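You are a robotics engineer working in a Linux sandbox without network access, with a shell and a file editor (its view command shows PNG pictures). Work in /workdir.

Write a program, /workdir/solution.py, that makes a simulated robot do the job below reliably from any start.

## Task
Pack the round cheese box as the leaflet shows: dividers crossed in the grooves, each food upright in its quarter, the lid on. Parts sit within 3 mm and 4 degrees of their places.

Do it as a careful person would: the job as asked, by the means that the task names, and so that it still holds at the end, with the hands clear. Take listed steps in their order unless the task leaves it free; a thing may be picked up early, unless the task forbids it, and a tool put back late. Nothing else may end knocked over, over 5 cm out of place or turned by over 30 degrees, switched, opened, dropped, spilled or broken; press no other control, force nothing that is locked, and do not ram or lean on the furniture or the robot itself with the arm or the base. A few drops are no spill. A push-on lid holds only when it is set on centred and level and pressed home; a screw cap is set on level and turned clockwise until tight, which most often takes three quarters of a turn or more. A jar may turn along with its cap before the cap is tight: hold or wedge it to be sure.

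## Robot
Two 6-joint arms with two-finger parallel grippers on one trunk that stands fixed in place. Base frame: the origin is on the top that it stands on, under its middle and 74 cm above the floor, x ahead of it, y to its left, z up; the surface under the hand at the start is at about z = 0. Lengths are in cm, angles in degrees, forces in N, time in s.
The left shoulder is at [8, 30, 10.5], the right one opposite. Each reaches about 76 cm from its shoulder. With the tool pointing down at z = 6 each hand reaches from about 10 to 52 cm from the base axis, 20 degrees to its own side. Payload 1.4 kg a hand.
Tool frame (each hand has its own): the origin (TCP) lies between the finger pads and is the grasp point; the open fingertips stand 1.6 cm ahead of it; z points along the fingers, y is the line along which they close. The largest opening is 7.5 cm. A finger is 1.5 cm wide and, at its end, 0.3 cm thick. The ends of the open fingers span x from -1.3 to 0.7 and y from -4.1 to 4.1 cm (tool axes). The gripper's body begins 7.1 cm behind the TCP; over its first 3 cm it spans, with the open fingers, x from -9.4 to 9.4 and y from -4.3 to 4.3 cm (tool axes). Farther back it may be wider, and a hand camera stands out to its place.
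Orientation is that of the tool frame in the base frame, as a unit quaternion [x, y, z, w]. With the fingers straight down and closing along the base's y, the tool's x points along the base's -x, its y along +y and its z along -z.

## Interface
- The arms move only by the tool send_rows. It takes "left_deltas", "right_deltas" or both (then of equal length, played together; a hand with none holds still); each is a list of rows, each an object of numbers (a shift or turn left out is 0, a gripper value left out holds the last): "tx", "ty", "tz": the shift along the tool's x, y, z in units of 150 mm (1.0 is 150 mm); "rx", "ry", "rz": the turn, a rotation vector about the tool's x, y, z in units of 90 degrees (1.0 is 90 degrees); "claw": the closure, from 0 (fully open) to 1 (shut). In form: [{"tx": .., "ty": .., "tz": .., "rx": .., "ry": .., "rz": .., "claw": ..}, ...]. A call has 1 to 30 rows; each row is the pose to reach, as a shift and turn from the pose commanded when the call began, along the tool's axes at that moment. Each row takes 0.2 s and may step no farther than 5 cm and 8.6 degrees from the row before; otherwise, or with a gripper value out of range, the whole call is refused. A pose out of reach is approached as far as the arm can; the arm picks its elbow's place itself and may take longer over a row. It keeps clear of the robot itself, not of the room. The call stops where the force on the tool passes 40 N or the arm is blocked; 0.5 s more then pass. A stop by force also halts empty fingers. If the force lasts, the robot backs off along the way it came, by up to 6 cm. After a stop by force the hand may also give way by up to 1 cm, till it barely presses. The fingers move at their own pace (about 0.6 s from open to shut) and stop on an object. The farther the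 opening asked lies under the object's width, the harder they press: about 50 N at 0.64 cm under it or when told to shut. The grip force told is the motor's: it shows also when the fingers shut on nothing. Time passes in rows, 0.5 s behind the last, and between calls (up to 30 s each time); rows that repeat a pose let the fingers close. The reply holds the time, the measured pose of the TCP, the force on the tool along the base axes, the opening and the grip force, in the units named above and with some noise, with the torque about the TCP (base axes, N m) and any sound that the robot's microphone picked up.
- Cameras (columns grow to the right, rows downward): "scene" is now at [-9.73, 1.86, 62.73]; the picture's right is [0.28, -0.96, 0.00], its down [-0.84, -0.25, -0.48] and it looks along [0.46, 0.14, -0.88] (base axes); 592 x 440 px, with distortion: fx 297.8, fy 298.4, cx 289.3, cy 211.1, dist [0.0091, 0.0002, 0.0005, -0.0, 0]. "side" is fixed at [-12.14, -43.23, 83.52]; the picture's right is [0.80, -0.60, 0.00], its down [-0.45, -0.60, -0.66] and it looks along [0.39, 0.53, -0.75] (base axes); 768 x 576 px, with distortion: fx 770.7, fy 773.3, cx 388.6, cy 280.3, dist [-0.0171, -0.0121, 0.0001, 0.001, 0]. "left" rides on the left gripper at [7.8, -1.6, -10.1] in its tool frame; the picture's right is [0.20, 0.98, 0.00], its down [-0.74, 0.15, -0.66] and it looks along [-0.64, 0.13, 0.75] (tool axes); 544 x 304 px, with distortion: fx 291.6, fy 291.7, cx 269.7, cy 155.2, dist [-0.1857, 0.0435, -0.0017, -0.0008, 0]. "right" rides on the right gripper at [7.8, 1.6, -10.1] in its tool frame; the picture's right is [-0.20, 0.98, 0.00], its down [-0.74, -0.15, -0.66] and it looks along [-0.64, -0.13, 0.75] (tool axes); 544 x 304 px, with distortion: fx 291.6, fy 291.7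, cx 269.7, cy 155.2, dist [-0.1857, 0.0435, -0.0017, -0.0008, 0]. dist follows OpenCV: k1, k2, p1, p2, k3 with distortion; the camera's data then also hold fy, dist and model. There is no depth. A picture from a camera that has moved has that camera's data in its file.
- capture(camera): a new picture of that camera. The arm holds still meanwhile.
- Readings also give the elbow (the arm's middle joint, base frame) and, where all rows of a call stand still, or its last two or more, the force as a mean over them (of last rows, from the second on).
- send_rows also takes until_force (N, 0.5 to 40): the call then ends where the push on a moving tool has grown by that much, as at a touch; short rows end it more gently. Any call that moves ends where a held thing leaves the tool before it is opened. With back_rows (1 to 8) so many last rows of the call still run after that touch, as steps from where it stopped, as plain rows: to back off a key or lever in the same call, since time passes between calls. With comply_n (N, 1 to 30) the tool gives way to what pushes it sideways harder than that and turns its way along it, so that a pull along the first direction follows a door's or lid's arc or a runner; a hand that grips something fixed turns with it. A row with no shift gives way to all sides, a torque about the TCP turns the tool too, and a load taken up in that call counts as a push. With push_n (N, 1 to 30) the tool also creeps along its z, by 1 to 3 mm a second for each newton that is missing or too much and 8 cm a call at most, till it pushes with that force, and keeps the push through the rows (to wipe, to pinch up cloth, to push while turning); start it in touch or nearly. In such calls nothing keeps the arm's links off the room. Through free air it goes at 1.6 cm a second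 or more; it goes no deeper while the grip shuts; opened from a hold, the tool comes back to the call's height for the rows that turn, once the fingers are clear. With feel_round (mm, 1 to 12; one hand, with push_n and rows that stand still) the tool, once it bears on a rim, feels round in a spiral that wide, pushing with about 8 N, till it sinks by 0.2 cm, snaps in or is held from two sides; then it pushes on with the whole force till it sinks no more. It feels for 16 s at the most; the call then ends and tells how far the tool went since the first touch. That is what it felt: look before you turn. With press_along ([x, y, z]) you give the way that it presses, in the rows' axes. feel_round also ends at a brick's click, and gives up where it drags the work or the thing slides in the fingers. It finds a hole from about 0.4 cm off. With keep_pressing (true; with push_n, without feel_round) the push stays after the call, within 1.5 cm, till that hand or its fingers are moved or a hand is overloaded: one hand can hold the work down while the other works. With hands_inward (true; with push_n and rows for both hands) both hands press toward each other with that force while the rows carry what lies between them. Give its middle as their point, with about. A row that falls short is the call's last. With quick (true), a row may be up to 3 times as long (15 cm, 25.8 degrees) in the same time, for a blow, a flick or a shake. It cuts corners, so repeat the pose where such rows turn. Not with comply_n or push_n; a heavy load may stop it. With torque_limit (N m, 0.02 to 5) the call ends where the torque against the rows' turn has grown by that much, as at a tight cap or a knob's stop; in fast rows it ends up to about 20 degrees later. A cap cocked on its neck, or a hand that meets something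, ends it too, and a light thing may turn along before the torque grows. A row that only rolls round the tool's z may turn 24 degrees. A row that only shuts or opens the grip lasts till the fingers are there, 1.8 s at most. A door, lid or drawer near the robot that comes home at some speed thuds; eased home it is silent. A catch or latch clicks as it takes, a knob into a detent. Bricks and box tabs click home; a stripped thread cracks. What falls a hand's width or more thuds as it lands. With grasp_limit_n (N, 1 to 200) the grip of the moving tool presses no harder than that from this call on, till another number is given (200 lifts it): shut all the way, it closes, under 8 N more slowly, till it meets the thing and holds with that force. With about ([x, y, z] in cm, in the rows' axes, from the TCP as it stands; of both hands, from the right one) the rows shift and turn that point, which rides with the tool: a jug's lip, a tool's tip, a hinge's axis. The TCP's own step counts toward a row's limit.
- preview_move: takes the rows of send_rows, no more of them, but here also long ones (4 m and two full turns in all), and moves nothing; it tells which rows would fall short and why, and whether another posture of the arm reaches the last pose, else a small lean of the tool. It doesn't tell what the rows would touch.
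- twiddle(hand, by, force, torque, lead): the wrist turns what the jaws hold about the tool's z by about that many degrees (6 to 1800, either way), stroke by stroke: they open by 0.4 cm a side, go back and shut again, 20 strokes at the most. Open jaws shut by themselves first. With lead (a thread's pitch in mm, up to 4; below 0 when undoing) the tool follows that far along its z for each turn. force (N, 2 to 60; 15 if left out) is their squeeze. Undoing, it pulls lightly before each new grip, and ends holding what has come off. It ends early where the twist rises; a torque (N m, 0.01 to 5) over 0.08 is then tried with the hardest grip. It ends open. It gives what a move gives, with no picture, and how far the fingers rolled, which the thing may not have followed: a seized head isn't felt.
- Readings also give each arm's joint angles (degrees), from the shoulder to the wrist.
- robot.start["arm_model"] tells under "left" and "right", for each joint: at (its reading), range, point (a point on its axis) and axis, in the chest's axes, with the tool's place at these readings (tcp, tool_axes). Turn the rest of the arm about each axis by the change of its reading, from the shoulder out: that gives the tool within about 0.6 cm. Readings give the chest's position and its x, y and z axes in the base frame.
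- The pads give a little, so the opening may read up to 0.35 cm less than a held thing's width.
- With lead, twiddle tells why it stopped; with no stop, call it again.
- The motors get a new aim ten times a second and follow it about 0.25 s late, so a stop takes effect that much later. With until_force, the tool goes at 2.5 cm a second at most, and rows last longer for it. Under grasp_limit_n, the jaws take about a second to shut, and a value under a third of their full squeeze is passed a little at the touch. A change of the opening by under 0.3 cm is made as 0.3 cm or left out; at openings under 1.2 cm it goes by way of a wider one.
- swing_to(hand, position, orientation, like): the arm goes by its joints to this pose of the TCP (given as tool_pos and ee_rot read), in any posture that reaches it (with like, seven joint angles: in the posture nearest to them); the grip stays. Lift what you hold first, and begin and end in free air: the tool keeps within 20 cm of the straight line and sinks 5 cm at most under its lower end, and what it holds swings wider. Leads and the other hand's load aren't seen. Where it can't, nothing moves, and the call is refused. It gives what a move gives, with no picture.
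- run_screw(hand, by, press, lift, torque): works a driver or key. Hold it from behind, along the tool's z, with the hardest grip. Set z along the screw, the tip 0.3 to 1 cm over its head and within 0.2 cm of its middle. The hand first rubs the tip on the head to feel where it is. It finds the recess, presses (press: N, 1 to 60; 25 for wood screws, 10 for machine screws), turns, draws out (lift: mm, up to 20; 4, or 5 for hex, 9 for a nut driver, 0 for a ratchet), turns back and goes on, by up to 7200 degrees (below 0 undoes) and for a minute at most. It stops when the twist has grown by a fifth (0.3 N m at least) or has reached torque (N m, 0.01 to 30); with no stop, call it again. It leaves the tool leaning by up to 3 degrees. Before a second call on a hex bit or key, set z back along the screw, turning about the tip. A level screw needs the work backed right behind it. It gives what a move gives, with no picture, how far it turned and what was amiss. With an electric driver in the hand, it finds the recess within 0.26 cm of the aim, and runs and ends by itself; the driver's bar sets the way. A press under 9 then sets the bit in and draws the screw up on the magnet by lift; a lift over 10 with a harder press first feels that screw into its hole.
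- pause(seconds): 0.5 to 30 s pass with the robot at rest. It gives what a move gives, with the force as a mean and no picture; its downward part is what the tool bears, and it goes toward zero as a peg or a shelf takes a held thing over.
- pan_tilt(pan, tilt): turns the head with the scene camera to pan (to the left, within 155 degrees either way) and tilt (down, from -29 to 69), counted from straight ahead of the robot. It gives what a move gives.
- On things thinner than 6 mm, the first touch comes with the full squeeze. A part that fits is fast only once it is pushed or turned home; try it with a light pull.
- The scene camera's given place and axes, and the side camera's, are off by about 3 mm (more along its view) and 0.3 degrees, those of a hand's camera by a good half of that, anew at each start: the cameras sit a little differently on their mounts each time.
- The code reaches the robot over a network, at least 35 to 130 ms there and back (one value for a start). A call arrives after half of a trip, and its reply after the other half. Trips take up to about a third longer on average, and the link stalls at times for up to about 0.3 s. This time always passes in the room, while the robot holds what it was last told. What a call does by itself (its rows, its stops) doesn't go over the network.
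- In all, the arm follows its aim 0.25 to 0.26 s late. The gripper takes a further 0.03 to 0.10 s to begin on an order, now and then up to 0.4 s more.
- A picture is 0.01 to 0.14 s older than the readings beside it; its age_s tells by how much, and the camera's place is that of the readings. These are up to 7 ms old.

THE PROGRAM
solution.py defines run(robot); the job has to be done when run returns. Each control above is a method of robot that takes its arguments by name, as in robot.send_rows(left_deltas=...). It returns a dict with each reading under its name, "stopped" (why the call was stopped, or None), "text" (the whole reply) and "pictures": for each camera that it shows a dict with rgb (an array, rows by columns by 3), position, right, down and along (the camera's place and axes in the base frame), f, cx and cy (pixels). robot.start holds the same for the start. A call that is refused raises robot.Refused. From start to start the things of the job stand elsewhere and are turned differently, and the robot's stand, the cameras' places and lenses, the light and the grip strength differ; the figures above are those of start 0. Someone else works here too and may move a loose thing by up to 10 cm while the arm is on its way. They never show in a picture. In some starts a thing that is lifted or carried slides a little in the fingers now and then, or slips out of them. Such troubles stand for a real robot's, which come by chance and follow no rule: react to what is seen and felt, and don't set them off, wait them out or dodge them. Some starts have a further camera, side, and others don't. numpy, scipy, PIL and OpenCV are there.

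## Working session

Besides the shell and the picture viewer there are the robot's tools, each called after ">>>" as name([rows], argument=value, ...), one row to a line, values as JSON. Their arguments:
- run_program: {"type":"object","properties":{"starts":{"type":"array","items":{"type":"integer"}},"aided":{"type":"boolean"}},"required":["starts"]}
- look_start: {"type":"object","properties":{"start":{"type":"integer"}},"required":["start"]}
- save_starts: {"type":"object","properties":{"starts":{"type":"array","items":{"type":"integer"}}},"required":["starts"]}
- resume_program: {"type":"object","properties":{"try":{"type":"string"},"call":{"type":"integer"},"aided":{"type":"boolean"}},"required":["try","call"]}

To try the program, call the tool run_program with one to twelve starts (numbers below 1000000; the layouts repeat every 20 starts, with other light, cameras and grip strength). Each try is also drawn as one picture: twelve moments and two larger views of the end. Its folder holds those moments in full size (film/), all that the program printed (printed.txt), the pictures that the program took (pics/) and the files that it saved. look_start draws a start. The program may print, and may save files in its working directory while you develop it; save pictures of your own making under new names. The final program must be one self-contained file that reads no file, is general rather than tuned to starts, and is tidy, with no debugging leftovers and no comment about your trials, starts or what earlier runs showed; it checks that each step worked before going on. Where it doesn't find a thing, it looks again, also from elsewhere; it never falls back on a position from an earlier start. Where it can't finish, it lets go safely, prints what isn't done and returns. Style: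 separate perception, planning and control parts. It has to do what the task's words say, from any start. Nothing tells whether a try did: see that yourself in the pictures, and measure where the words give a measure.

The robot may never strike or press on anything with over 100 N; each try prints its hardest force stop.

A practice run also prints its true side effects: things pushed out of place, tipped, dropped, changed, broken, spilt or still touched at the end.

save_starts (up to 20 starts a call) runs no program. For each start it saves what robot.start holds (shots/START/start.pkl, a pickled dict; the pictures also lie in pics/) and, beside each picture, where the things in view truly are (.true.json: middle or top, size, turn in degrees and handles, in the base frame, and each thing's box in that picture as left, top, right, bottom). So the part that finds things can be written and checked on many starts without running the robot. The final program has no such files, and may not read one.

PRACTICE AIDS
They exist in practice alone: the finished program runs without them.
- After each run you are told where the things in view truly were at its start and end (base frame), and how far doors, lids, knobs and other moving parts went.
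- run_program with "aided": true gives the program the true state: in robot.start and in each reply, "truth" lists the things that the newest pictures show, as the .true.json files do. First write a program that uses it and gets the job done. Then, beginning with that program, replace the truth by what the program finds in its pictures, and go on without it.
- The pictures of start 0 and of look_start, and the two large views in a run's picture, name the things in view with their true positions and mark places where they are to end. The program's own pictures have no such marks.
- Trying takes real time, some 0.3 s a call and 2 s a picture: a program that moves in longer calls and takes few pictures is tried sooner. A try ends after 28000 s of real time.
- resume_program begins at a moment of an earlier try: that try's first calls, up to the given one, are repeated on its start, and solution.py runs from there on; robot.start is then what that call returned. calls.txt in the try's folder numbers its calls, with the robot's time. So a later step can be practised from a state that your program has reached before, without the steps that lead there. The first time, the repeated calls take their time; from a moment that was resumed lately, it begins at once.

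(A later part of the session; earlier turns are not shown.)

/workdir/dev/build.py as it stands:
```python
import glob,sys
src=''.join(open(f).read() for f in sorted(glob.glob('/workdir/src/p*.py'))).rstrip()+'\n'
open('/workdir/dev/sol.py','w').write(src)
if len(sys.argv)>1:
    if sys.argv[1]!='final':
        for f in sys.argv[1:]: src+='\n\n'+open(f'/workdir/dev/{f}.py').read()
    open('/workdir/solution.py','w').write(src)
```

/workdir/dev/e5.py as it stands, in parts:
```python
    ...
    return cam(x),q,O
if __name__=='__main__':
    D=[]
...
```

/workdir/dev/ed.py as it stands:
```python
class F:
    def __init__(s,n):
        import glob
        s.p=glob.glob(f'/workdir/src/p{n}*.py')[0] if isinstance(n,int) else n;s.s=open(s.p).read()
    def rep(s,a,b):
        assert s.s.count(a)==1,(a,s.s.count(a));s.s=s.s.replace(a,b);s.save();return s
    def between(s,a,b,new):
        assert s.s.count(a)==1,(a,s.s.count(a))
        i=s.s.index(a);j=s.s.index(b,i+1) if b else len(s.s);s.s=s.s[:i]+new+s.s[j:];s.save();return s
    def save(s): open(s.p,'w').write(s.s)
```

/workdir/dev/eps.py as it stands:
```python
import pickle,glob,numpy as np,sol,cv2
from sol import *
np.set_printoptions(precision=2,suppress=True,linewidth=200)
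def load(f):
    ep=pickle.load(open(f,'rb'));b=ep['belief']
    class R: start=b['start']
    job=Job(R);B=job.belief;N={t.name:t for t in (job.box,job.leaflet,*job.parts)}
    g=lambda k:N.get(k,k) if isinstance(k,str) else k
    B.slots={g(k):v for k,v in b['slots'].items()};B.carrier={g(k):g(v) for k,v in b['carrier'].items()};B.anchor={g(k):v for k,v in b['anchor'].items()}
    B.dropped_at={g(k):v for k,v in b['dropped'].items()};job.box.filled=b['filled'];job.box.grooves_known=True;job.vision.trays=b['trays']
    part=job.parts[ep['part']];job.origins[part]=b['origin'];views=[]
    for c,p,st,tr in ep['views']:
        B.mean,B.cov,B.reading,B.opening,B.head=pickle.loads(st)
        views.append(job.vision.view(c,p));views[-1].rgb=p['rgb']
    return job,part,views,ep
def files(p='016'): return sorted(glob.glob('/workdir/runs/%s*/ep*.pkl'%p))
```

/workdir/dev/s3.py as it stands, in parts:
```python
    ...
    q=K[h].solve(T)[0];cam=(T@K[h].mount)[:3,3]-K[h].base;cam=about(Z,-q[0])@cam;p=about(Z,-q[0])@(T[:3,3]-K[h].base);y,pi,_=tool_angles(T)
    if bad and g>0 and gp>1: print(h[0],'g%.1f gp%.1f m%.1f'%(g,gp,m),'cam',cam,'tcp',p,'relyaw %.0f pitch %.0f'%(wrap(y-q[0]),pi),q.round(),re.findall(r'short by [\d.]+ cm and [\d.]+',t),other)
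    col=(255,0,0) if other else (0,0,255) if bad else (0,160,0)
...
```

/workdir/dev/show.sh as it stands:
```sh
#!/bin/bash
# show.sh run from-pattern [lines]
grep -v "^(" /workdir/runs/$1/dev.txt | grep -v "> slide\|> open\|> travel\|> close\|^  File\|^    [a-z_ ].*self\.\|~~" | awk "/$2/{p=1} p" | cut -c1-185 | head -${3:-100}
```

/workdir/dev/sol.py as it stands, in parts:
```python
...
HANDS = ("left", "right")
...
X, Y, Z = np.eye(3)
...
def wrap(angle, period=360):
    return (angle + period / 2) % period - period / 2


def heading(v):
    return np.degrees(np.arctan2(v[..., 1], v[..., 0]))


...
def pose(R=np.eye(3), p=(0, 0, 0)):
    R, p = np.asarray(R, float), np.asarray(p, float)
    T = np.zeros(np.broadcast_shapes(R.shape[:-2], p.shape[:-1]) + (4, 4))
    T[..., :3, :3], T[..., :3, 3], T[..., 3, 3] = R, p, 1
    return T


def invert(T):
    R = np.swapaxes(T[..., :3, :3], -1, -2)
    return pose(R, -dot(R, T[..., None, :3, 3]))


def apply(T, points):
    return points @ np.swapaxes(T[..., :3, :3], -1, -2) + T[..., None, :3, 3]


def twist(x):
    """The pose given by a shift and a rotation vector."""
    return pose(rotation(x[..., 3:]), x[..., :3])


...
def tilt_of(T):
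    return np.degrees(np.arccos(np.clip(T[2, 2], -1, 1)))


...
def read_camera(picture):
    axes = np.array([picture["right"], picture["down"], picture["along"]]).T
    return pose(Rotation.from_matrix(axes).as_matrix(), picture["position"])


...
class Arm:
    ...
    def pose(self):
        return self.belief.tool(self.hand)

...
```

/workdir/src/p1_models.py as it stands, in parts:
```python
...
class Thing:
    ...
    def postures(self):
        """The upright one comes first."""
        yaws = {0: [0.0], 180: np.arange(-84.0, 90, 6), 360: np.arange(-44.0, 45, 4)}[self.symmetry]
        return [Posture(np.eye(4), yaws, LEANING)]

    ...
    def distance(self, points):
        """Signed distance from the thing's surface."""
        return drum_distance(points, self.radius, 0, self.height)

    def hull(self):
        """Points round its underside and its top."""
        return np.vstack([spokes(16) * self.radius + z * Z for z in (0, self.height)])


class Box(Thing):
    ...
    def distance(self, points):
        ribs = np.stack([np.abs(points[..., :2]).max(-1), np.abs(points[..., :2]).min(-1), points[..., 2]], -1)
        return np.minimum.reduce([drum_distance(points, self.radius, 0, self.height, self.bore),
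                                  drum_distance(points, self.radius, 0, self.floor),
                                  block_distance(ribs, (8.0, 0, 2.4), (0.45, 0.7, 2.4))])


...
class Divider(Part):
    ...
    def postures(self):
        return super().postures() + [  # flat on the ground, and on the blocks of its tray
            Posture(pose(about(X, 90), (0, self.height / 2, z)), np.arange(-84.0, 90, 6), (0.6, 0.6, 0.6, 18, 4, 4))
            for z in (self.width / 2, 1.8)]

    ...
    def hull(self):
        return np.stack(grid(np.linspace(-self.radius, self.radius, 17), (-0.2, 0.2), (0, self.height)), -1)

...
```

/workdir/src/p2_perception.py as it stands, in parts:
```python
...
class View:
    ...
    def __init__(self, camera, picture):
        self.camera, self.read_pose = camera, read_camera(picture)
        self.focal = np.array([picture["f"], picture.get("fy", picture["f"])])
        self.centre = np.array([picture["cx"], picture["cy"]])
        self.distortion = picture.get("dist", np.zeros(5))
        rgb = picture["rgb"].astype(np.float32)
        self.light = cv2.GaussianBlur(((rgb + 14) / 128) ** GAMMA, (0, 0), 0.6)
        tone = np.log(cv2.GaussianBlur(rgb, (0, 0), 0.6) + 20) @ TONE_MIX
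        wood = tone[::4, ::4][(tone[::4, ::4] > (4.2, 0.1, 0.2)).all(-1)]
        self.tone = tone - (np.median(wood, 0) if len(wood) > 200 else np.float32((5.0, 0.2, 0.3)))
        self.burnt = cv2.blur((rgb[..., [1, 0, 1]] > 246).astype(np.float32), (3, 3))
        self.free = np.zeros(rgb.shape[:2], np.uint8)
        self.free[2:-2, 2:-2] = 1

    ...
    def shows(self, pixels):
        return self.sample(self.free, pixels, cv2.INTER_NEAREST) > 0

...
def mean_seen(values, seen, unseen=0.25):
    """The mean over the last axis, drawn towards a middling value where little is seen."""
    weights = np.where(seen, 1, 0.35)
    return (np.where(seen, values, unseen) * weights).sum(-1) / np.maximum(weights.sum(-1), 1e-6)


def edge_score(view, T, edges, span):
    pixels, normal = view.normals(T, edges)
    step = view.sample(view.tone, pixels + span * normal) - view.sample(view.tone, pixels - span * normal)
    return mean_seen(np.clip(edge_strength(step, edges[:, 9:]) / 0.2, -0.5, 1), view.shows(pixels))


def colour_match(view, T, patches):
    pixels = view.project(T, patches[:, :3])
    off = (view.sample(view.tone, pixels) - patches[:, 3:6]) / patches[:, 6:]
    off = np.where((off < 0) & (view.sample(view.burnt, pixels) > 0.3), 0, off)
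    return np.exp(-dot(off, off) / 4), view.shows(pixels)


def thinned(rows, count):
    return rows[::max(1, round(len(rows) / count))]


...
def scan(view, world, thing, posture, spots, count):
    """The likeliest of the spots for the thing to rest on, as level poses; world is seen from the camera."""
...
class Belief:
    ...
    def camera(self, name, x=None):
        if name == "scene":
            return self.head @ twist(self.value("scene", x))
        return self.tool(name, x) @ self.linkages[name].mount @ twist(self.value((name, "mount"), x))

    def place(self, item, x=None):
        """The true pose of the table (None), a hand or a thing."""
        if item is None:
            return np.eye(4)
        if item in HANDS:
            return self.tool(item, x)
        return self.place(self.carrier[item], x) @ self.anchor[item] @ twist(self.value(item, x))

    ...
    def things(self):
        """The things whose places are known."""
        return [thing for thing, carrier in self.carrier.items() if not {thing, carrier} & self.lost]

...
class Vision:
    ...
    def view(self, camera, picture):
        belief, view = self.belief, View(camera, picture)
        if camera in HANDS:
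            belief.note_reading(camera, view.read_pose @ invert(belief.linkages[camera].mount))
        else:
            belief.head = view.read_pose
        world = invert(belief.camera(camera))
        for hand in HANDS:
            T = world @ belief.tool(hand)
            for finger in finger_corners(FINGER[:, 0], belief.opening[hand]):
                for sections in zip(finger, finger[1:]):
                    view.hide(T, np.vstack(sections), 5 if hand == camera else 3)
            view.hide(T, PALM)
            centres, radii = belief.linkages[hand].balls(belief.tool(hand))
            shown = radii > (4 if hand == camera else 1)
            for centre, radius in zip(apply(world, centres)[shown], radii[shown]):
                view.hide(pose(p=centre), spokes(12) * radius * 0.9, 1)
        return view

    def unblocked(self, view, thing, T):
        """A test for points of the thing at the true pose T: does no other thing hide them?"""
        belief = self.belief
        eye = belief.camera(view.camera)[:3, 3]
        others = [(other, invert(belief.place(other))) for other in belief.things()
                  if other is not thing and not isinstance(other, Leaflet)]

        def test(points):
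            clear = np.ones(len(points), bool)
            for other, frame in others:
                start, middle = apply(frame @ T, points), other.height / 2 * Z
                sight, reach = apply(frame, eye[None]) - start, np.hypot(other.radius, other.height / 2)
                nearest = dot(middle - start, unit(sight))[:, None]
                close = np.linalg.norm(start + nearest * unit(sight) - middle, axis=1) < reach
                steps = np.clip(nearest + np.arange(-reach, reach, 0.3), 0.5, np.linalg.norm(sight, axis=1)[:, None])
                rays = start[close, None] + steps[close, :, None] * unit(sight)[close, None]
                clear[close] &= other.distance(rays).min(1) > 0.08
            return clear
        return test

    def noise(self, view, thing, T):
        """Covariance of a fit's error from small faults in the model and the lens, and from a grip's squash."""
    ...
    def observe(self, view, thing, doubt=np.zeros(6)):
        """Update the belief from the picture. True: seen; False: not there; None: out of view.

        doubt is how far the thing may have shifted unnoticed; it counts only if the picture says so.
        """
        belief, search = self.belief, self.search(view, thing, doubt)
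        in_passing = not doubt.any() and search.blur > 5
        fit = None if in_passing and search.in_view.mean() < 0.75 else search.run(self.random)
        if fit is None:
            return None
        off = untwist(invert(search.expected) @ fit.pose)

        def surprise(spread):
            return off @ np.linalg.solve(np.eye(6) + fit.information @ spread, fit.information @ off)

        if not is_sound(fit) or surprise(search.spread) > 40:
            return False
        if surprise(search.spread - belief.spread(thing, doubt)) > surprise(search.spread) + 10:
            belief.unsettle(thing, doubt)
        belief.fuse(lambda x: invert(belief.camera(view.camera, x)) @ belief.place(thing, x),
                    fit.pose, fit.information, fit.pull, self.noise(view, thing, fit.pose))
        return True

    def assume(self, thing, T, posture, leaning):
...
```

```bash
cd /workdir/dev; cat > e.py <<'E'
from ed import F
f=F(2)
f.rep('''        self.camera, self.read_pose = camera, read_camera(picture)
''','''        self.camera, self.read_pose = camera, read_camera(picture)
        self.pose = self.read_pose  # until the belief has corrected it
''')
f.rep('''        world = invert(belief.camera(camera))
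        for hand in HANDS:''','''        view.pose = belief.camera(camera)
        world = invert(view.pose)
        for hand in HANDS:''')
f.rep('''        belief = self.belief
        eye = belief.camera(view.camera)[:3, 3]
''','''        belief, eye = self.belief, view.pose[:3, 3]
''')
f.rep('''                    fit.pose, fit.information, fit.pull, self.noise(view, thing, fit.pose))
''','''                    fit.pose, fit.information, fit.pull, self.noise(view, thing, fit.pose))
        view.pose = belief.camera(view.camera)
''')
f.rep('''def edge_score(view, T, edges, span):''','''def edge_score(view, T, edges, span, clear=True):''')
f.rep('''-0.5, 1), view.shows(pixels))''','''-0.5, 1), view.shows(pixels) & clear)''')
E
python e.py; python build.py; cat > w1.py <<'E'
from eps import *
import time,sys
def agreement(V,views,thing,T,moves,step):
    poses=T@moves;total=0
    for view in views:
        world=invert(view.pose);eye=invert(world@T)[:3,3];unb=V.unblocked(view,thing,T)
        edges,patches=thinned(thing.edges(eye),50),thing.patches(eye)
        span=np.clip(step*view.focal[0]/np.linalg.norm(eye),1.5,8)
        match,seen=colour_match(view,world@poses,patches)
        total=total+edge_score(view,world@poses,edges,span,unb(edges[:,:3]))+CW*mean_seen(match,seen&unb(patches[:,:3]))
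    pts=apply(poses,thing.hull());B=V.belief
    gap=np.minimum.reduce([pts[...,2]]+[o.distance(apply(invert(B.place(o)),pts)) for o in B.things() if o is not thing]).min(-1)
    return total/len(views)+np.minimum(gap+0.1,0)*0.5
CW=1.0
def locate(V,views,thing,spots,log=False):
    seeds=[(T@p.pose,p) for view in views for p in thing.postures() for T in scan(view,invert(view.pose),thing,p,spots,2)]
    t0=time.time()
    mid=pose(p=thing.height/2*Z);I=np.eye(4)[None]
    cand=[(agreement(V,views,thing,T,I,.6)[0],T,p) for T,p in seeds]
    for count,step in ((16,1),(12,.7),(8,.5),(6,.35),(4,.22),(3,.14),(2,.08)):
        cand=sorted(cand,key=lambda c:-c[0])[:count];new=[]
        for _,T,p in cand:
            x=V.random.standard_normal((250,6))*step*np.array([1,1,1,20,6,6]);x[0]=0
            moves=mid@twist(x)@invert(mid)
            s=agreement(V,views,thing,T,moves,step*.5);k=s.argmax();new.append((s[k],T@moves[k],p))
        cand=new
        if log: print(step,[(round(float(s),2),apply(T,Z[None]*thing.height/2)[0]) for s,T,p in sorted(cand,key=lambda c:-c[0])[:4]])
    return sorted(cand,key=lambda c:-c[0])
if __name__=='__main__':
  ims=[]
  for f in files()[int(sys.argv[1])::int(sys.argv[2])]:
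    job,part,views,ep=load(f);V=job.vision;t0=time.time()
    spots=V.spots(part);c=ep['first'] if np.linalg.norm(ep['first']-ep['true'])<5 else ep['true']+(1.5,1,0)
    spots=spots[np.linalg.norm((spots-c)[:,:2],axis=1)<6]
    r=locate(V,views,part,spots);s,T,p=r[0];m=apply(T,Z[None]*part.height/2)[0]
    tr=[x for x in ep['views'][0][3] if np.allclose(x['centre'],ep['true'])][0]
    print(f[18:],'%.2f'%s,'err',m-ep['true'],'tilt %.0f'%tilt_of(T),tr['tilt'],'yaw %.0f'%wrap(heading(T[:,0])-tr['yaw'],180),'2nd %.2f'%r[1][0],apply(r[1][1],Z[None]*part.height/2)[0]-m,'%.1fs'%(time.time()-t0),flush=True)
E
python w1.py 0 2 > /tmp/a.txt & python w1.py 1 2 > /tmp/b.txt; wait; sort /tmp/a.txt /tmp/b.txt
```

```text
start102/ep1.pkl 1.78 err [ 0.03 -0.11  0.01] tilt 88 90 yaw 0 2nd 1.78 [ 0.1   0.08 -0.2 ] 3.8s
start102/ep2.pkl 1.75 err [ 0.2  -0.19  0.23] tilt 88 90 yaw -1 2nd 1.74 [ 0.04  0.01 -0.38] 3.6s
start104/ep1.pkl 1.82 err [ 0.25 -0.05 -0.08] tilt 89 90 yaw -0 2nd 1.72 [0.17 0.02 0.22] 3.9s
start105/ep1.pkl 1.75 err [0.72 0.57 0.06] tilt 85 90 yaw -0 2nd 1.75 [-0.04  0.03 -0.03] 3.6s
start108/ep1.pkl 1.71 err [0.22 0.01 0.06] tilt 108 114 yaw -0 2nd 1.71 [-0.03  0.02 -0.07] 3.8s
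start108/ep2.pkl 1.70 err [ 0.07  0.02 -0.26] tilt 75 68 yaw -1 2nd 1.69 [ 0.01  0.   -0.04] 3.6s
start109/ep1.pkl 1.60 err [ 0.27 -0.02  0.04] tilt 89 90 yaw -1 2nd 1.60 [-0.07 -0.02  0.01] 3.9s
start110/ep1.pkl 1.73 err [0.33 0.33 0.11] tilt 85 90 yaw 0 2nd 1.72 [ 0.   -0.01 -0.05] 3.8s
start110/ep2.pkl 1.68 err [-0.13  0.24 -0.2 ] tilt 77 68 yaw -0 2nd 1.68 [-0.08  0.04  0.13] 3.7s
start110/ep3.pkl 1.71 err [-0.29  0.57 -0.1 ] tilt 77 68 yaw -2 2nd 1.70 [ 0.08 -0.19 -0.12] 3.7s
start113/ep1.pkl 1.79 err [ 0.19  0.19 -0.12] tilt 93 90 yaw 1 2nd 1.69 [ 0.08 -0.06 -0.13] 3.9s
start113/ep2.pkl 1.53 err [ 0.2   0.07 -0.13] tilt 73 70 yaw 1 2nd 1.49 [ 0.   -0.    0.21] 3.8s
start115/ep1.pkl 1.82 err [ 0.16 -0.11 -0.09] tilt 24 25 yaw 1 2nd 1.82 [ 0.04  0.09 -0.01] 3.9s
start115/ep2.pkl 1.69 err [ 0.26 -0.16 -0.05] tilt 141 41 yaw -1 2nd 1.38 [ 5.75 -0.55  0.89] 3.7s
start115/ep3.pkl 1.72 err [ 0.32 -0.04 -0.16] tilt 7 172 yaw 0 2nd 1.71 [ 0.13  0.08 -0.16] 3.6s
start115/ep4.pkl 1.84 err [ 0.22  0.08 -0.04] tilt 90 90 yaw -1 2nd 1.84 [ 0.02  0.03 -0.  ] 3.6s
```

```bash
cd /workdir/dev; for r in 109 115 108; do echo == $r; grep -B14 -m1 "no clear route" ../runs/016_start$r/dev.txt | cut -c1-160; grep -B3 "no clear route" ../runs/016_start$r/dev.txt | tail -4 | cut -c1-160; done; ./show.sh 016_start115 "SABOTAGE B" 200 | grep -v "> settle\|settled\|obs lid" | head -90
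```

```text
== 109
     > slide [35.30 -0.78 1.52]y-138.4 p-5.0 r0.0 1.0
      #70 t176 l 2 rows   rd [35.43 -0.37 1.70]y-138.9 p-3.9 r-0.7 F [1 -2 1] w 5.6 0.0  
     > slide [35.30 -0.78 1.52]y-138.4 p-5.0 r0.0 1.0
      #71 t177 l 2 rows   rd [35.39 -0.38 1.71]y-138.9 p-3.9 r-0.4 F [2 -2 1] w 5.59 0.1  
      settled [0.10 -0.06 0.06] [-0.5 0.0 0.1]
    > close 4.4 12
     #72 t180 l 7 rows {'grasp_limit_n': 12} 1.0 rd [35.18 -0.14 1.71]y-138.6 p-3.9 r-0.9 F [1 -2 3] w 4.33 10.8  
     #73 t181 l 1 rows   rd [35.18 -0.14 1.71]y-138.6 p-3.9 r-0.9 F [2 -3 2] w 4.33 11.5  
  > slide [35.21 -0.62 8.64]y-138.2 p-5.0 r0.1
   #74 t183 l 9 rows   rd [35.06 0.06 8.48]y-138.6 p-3.9 r-1.7 F [-1 1 -2] w 4.33 11.1  
  PIC 25 left #75
    obs A ok n43 q1.00 c0.74 off [0.04 0.11 0.00] [-0.0 -0.0 -0.4] est [9.79 6.55 6.97] tilt89.3 yaw-38.9 err [0.11 0.02 -0.04] tilt89
  > pass_on A
   > travel [29.26 3.44 18.48]y22.2 p47.8 r-58.2
    SETBACK there is no clear route for the left hand
    obs A ok n43 q0.98 c0.74 off [0.00 0.04 0.00] [-0.0 0.0 -0.1] est [9.70 6.46 7.25] tilt89.0 yaw-38.9 err [0.11 0.04 0.05] tilt89
  > pass_on A
   > travel [26.24 -0.15 15.27]y27.7 p19.9 r-65.6
    SETBACK there is no clear route for the left hand
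== 115
      settled [-0.13 -0.01 -0.05] [-0.0 0.0 0.2]
    > slide [46.61 -16.58 3.30]y-82.6 p-9.9 r-4.8 0.8
     #195 t404 r 5 rows   rd [46.23 -16.78 3.32]y-83.3 p-8.5 r-5.6 F [1 -1 2] w 6.37 0.0  
    > settle [46.61 -16.58 3.30]y-82.6 p-9.9 r-4.8 0.13
      settled [-0.07 -0.08 -0.01] [-0.2 0.0 0.1]
    > close 4.4 12
     #196 t408 r 7 rows {'grasp_limit_n': 12} 1.0 rd [46.18 -16.74 3.12]y-83.1 p-8.5 r-5.8 F [0 -0 0] w 4.36 13.9  
     #197 t408 r 1 rows   rd [46.18 -16.74 3.12]y-83.1 p-8.5 r-5.8 F [-1 -1 1] w 4.36 14.7  
  > slide [46.48 -16.61 8.86]y-82.6 p-9.9 r-4.9
   #198 t410 r 8 rows   rd [45.98 -16.82 8.62]y-83.2 p-8.5 r-6.5 F [-0 -0 -2] w 4.36 14.3  
  PIC 70 right #199
    obs B ok n42 q0.88 c0.89 off [0.04 -0.01 -0.08] [0.1 -0.2 0.4] est [23.79 16.46 7.52] tilt84.7 yaw17.5 err [-0.03 0.05 -0.25] tilt91
  > pass_on B
   > travel [25.70 0.80 11.80]y140.3 p-19.1 r-57.3
    SETBACK there is no clear route for the right hand
    obs B ok n42 q0.88 c0.90 off [0.02 -0.01 -0.06] [0.1 -0.1 0.2] est [23.84 16.35 7.70] tilt84.7 yaw17.5 err [-0.00 0.04 -0.27] tilt91
  > pass_on B
   > travel [28.64 -2.71 13.61]y135.3 p-14.4 r-69.8
    SETBACK there is no clear route for the right hand
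== 108
    > travel [30.00 -30.01 30.00]y0.0 p50.0 r0.0
     #125 t266 r 23 rows   rd [30.09 -29.89 31.33]y-2.4 p54.0 r4.2 F [0 -2 1] w 7.48 0.0  
    > travel [22.97 5.68 12.16]y-19.9 p5.0 r0.0
     #126 t272 l 24 rows  0.0 rd [38.08 42.46 13.18]y38.9 p11.2 r1.0 F [-2 -1 -1] w 7.48 0.0  
     #127 t277 l 23 rows  0.0 rd [23.19 6.03 11.91]y-20.8 p4.5 r1.5 F [1 -1 1] w 7.48 0.1  
    PIC 43 left #128
      obs B out of view
      DISCOVER B False False
    > travel [25.44 10.74 11.26]y-79.9 p15.0 r0.0
     #129 t283 l 16 rows  0.0 rd [25.82 10.76 11.07]y-80.3 p14.0 r0.1 F [1 -2 0] w 7.48 0.0  
    PIC 44 left #130
      obs B ok n83 q0.78 c0.98 off [-0.27 -0.00 -0.46] [0.0 7.7 -0.0] est [-4.33 -0.14 5.56] tilt37.6 yaw6.3 err [-28.98 -14.43 -3.69] tilt175
      DISCOVER B [25.85 8.95 5.56][-0.03 -0.61 0.79] est [-4.33 -0.14 5.56] tilt37.6 yaw6.3 err [-28.98 -14.43 -3.69] tilt175
    > travel [27.58 3.73 15.76]y60.1 p-15.0 r0.0
     SETBACK there is no clear route for the left hand
      obs B ok n27 q0.67 c0.69 off [-0.03 0.01 0.02] [0.5 0.2 0.3] est [-2.47 -0.00 4.46] tilt176.0 yaw-0.4 err [-27.13 -14.26 -4.80] tilt175
      DISCOVER B [26.12 7.11 4.45][-0.00 -0.07 -1.00] est [-2.47 -0.00 4.46] tilt176.0 yaw-0.4 err [-27.13 -14.26 -4.80] tilt175
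    > travel [28.58 7.59 12.63]y-130.3 p0.0 r0.0
     SETBACK there is no clear route for the left hand
  SABOTAGE B 1
   #115 t229 r 2 rows  0.84 rd [45.34 -17.96 10.16]y96.3 p38.8 r-2.6 F [1 -1 -1] w 1.22 0.1  
  SETBACK the divider with its notch down slipped out
> work
 > withdraw
 > survey
   #116 t234 r 23 rows   rd [29.89 -30.16 29.67]y-1.1 p49.4 r-0.4 F [-0 -0 -2] w 1.22 0.1  
  PIC 43 scene #117
    obs B ok n142 q0.95 c0.91 off [-0.01 -0.16 0.18] [-0.4 -0.6 -0.3] est [23.63 16.28 3.35] tilt8.6 yaw12.2 err [0.02 0.40 -0.31] tilt172
    DISCOVER B [45.73 -14.23 3.27][0.02 0.15 0.99] est [23.63 16.28 3.35] tilt8.6 yaw12.2 err [0.02 0.40 -0.31] tilt172
 > pack B
  > pick B
   PIC 44 scene #118
    #119 t243 r 15 rows  0.0 rd [38.64 -9.63 14.10]y-28.2 p21.1 r-1.0 F [-2 -2 -1] w 7.49 0.1  
   PIC 45 right #120
    #121 t245 r 6 rows  0.0 rd [38.90 -11.80 15.01]y-14.1 p15.3 r-0.9 F [-0 -0 -0] w 7.49 0.1  
   PIC 46 right #122
    #123 t248 r 10 rows  0.0 rd [38.48 -16.25 14.82]y21.0 p14.5 r-0.8 F [1 1 1] w 7.49 0.1  
   PIC 47 right #124
    #125 t250 r 10 rows  0.0 rd [40.83 -19.88 14.76]y55.9 p13.7 r0.0 F [5 2 2] w 7.49 0.0  
   PIC 48 right #126
    #127 t253 r 8 rows  0.0 rd [43.26 -22.35 14.09]y80.5 p18.7 r0.6 F [-2 1 -2] w 7.49 0.0  
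   PIC 49 right #128
   > examine B
     #129 t256 r 9 rows  0.0 rd [41.91 -17.87 14.16]y51.5 p9.1 r-0.9 F [-2 -1 -1] w 7.49 0.0  
    PIC 50 right #130
      obs B ok n106 q0.96 c0.89 off [-0.03 0.01 0.05] [0.1 0.4 0.0] est [21.69 18.69 1.14] tilt34.6 yaw16.8 err [-1.91 2.80 -2.53] tilt172
      DISCOVER B [48.42 -12.72 1.05][-0.57 -0.04 0.82] est [21.69 18.69 1.14] tilt34.6 yaw16.8 err [-1.91 2.80 -2.53] tilt172
     #131 t264 r 15 rows  0.0 rd [39.64 -12.61 13.50]y-8.6 p15.2 r-1.2 F [0 -0 -0] w 7.49 0.1  
    PIC 51 right #132
      obs B ok n142 q0.71 c0.91 off [0.43 0.66 -0.80] [0.1 2.1 1.2] est [21.88 19.73 0.85] tilt34.5 yaw18.9 err [-1.73 3.84 -2.81] tilt172
    #133 t268 r 14 rows   rd [30.08 -30.01 29.67]y-0.9 p48.9 r-0.5 F [1 1 -1] w 7.49 0.1  
   > take B left [-3.28 0.00 4.35]y0.0 p25.0 r0.0  6.2008908733295165
     #134 t273 l 22 rows  0.0 rd [22.41 63.68 15.96]y46.4 p15.2 r12.1 F [-1 -1 -0] w 7.49 0.1  
     #135 t278 l 21 rows  0.0 rd [52.18 22.47 11.97]y-51.0 p15.4 r28.4 F [4 -0 2] w 7.49 0.0  
     #136 t283 l 21 rows  0.0 rd [44.96 -10.18 6.91]y-98.9 p15.3 r36.8 F [-0 3 -1] w 7.49 0.0  
    PIC 52 left #137
      obs B ok n100 q0.71 c0.89 off [-0.24 0.36 -0.32] [0.1 0.4 0.2] est [21.80 19.89 0.72] tilt34.5 yaw19.1 err [-1.91 3.99 -2.95] tilt172
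     #138 t285 l 6 rows  0.7866666666666666 rd [46.45 -10.38 4.66]y-99.8 p16.3 r36.6 F [-4 2 2] w 1.62 2.3  
    PIC 53 left #139
      obs B ok n71 q0.45 c0.98 off [0.06 -0.40 0.25] [-0.0 0.0 0.1] est [22.00 19.48 0.72] tilt34.5 yaw19.2 err [-1.72 3.08 -2.94] tilt170
      #140 t286 l 2 rows   rd [46.47 -10.37 4.64]y-99.3 p16.3 r36.7 F [-5 2 3] w 1.62 2.5  
      #141 t287 l 2 rows   rd [46.62 -10.40 4.60]y-99.4 p16.5 r37.1 F [-4 -1 4] w 1.62 3.4  
      #142 t288 l 2 rows   rd [46.72 -10.40 4.60]y-99.4 p16.3 r37.4 F [-4 0 5] w 1.62 3.7  
      #143 t289 l 2 rows   rd [46.77 -10.37 4.56]y-99.3 p16.2 r37.3 F [-5 -0 4] w 1.66 3.8  
      #144 t290 l 2 rows   rd [47.24 -10.12 4.42]y-99.1 p16.6 r37.9 F [-3 -1 5] w 1.62 3.4  
      #145 t291 l 2 rows   rd [47.13 -10.08 4.28]y-99.0 p16.3 r37.6 F [-3 1 3] w 1.62 2.4  
      #146 t292 l 2 rows   rd [47.10 -10.02 4.09]y-98.9 p16.0 r37.4 F [-2 2 4] w 1.66 3.5  
     #147 t294 l 7 rows   rd [48.88 -10.08 3.73]y-99.2 p16.7 r39.3 F [-6 2 7] w 1.76 10.0  
      #148 t295 l 3 rows   rd [48.84 -10.06 3.69]y-99.2 p16.7 r39.2 F [-3 -0 9] w 1.76 9.1  
      #149 t296 l 3 rows   rd [48.84 -10.07 3.41]y-99.3 p17.0 r39.4 F [-6 4 9] w 1.76 12.2  
      #150 t298 l 2 rows   rd [48.82 -10.06 3.38]y-99.3 p16.9 r39.3 F [-5 2 10] w 1.76 11.6  
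      #151 t298 l 2 rows   rd [49.03 -9.72 2.89]y-98.9 p16.3 r38.7 F [-4 2 11] w 1.8 13.0  
      #152 t300 l 3 rows   rd [49.32 -9.70 2.69]y-98.7 p16.6 r39.0 F [-0 -0 9] w 1.69 6.6  
      #153 t301 l 2 rows   rd [49.37 -9.94 2.12]y-98.6 p16.7 r39.1 F [0 -1 7] w 1.62 2.3  
      #154 t302 l 2 rows   rd [49.41 -10.20 2.14]y-98.9 p17.1 r39.4 F [1 1 -0] w 1.58 0.7 stopped in row 1 (left hand): the held thing left the tool; the commanded pose is now the measu
      SETBACK the left hand was stopped: stopped in row 1 (left hand): the held thing left the tool; the commanded pose is now the measured one
> work
 > withdraw
   #155 t304 l 8 rows   rd [49.03 -10.02 7.71]y-98.6 p16.1 r37.5 F [1 -3 0] w 1.58 0.1  
 > survey
   #156 t310 l 23 rows   rd [48.65 28.90 13.91]y-44.6 p23.2 r30.1 F [5 -2 2] w 1.58 0.0  
   #157 t315 l 23 rows   rd [16.04 61.67 17.20]y54.7 p22.7 r12.9 F [-0 -2 -3] w 1.58 0.0  
   #158 t320 l 22 rows   rd [-4.62 66.09 15.95]y102.2 p16.7 r3.0 F [0 -2 -1] w 1.58 0.1  
  PIC 54 scene #159
    obs jar FAIL n104 q0.24 c0.25 off [-0.00 0.17 -0.26] [0.0 -0.0 -0.0] est [21.08 3.11 2.61] tilt0.1 err [0.86 -3.28 -0.03] tilt0
    obs jar FAIL n107 q0.34 c0.40 off [-0.67 0.83 0.45] [-0.3 -0.3 0.0] est [21.08 3.11 2.61] tilt0.1 err [0.86 -3.28 -0.03] tilt0
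    obs jar ok n107 q0.84 c0.84 off [-0.04 -0.17 0.12] [-1.0 0.6 0.0] est [20.17 6.39 2.72] tilt9.2 err [-0.06 -0.00 0.08] tilt0
    DISCOVER jar [36.52 -9.20 2.66][0.15 -0.06 0.99] est [20.17 6.39 2.72] tilt9.2 err [-0.06 -0.00 0.08] tilt0
    obs goat FAIL n70 q0.13 c0.26 off [-0.00 -0.03 0.04] [0.0 -0.0 -0.0] est [30.91 4.83 2.23] tilt0.1 err [0.81 -3.71 -0.04] tilt0
    obs goat FAIL n71 q0.29 c0.44 off [-0.56 0.77 0.53] [-0.4 0.0 0.0] est [30.91 4.83 2.23] tilt0.1 err [0.81 -3.71 -0.04] tilt0
    obs goat ok n70 q0.84 c0.79 off [0.00 0.03 -0.62] [-0.5 -0.0 -0.0] est [30.04 8.63 2.24] tilt0.1 err [-0.06 0.09 -0.03] tilt0
    DISCOVER goat [37.14 -19.32 2.15][0.00 -0.00 1.00] est [30.04 8.63 2.24] tilt0.1 err [-0.06 0.09 -0.03] tilt0
    obs crackers FAIL n104 q0.30 c0.14 off [0.00 0.08 -0.21] [0.6 0.2 -0.0] est [22.55 -5.49 2.50] tilt0.1 err [0.74 -3.53 -0.04] tilt0
    obs crackers FAIL n104 q0.30 c0.10 off [-0.05 0.06 -0.47] [0.1 -0.0 -0.0] est [22.55 -5.49 2.50] tilt0.1 err [0.74 -3.53 -0.04] tilt0
    obs crackers ok n104 q0.76 c0.74 off [-0.00 0.01 -0.31] [0.2 -0.1 -0.0] est [21.83 -1.89 2.48] tilt0.1 err [0.02 0.07 -0.06] tilt0
    DISCOVER crackers [28.11 -9.50 2.42][-0.00 0.00 1.00] est [21.83 -1.89 2.48] tilt0.1 err [0.02 0.07 -0.06] tilt0
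    obs cheddar FAIL n54 q0.19 c0.27 off [-0.01 0.12 -0.20] [0.0 -0.0 -0.0] est [32.45 -3.74 2.35] tilt0.1 err [0.81 -3.61 -0.02] tilt0
    obs cheddar FAIL n54 q0.39 c0.29 off [-0.65 -0.07 -0.08] [0.0 -0.1 -0.0] est [32.45 -3.74 2.35] tilt0.1 err [0.81 -3.61 -0.02] tilt0
    obs cheddar ok n54 q1.00 c0.83 off [-0.00 0.05 0.06] [-0.0 0.1 0.0] est [31.67 0.02 2.34] tilt0.1 err [0.02 0.15 -0.02] tilt0
    DISCOVER cheddar [28.38 -19.51 2.26][-0.00 -0.00 1.00] est [31.67 0.02 2.34] tilt0.1 err [0.02 0.15 -0.02] tilt0
    obs B FAIL n142 q0.43 c0.45 off [-0.15 -0.27 0.06] [0.0 -0.6 -0.9] est [22.00 19.48 0.72] tilt34.5 yaw19.2 err [-0.96 0.27 -1.94] tilt180
    obs B ok n142 q0.88 c0.87 off [0.00 0.12 -0.06] [0.0 0.0 -0.5] est [22.91 19.34 2.68] tilt0.1 yaw10.5 err [-0.05 0.13 0.02] tilt180
    DISCOVER B [48.88 -14.04 2.60][-0.00 -0.00 1.00] est [22.91 19.34 2.68] tilt0.1 yaw10.5 err [-0.05 0.13 0.02] tilt180
 > pack B
  > pick B
   > examine B
     #160 t335 r 15 rows  0.0 rd [44.16 -16.91 13.43]y39.6 p9.1 r-0.2 F [-3 -3 -1] w 7.49 0.0  
    PIC 55 right #161
      obs B ok n127 q0.91 c0.66 off [0.00 0.00 -0.14] [0.0 -0.1 -0.0] est [22.79 19.15 2.67] tilt0.1 yaw10.8 err [-0.17 -0.06 0.01] tilt180
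```

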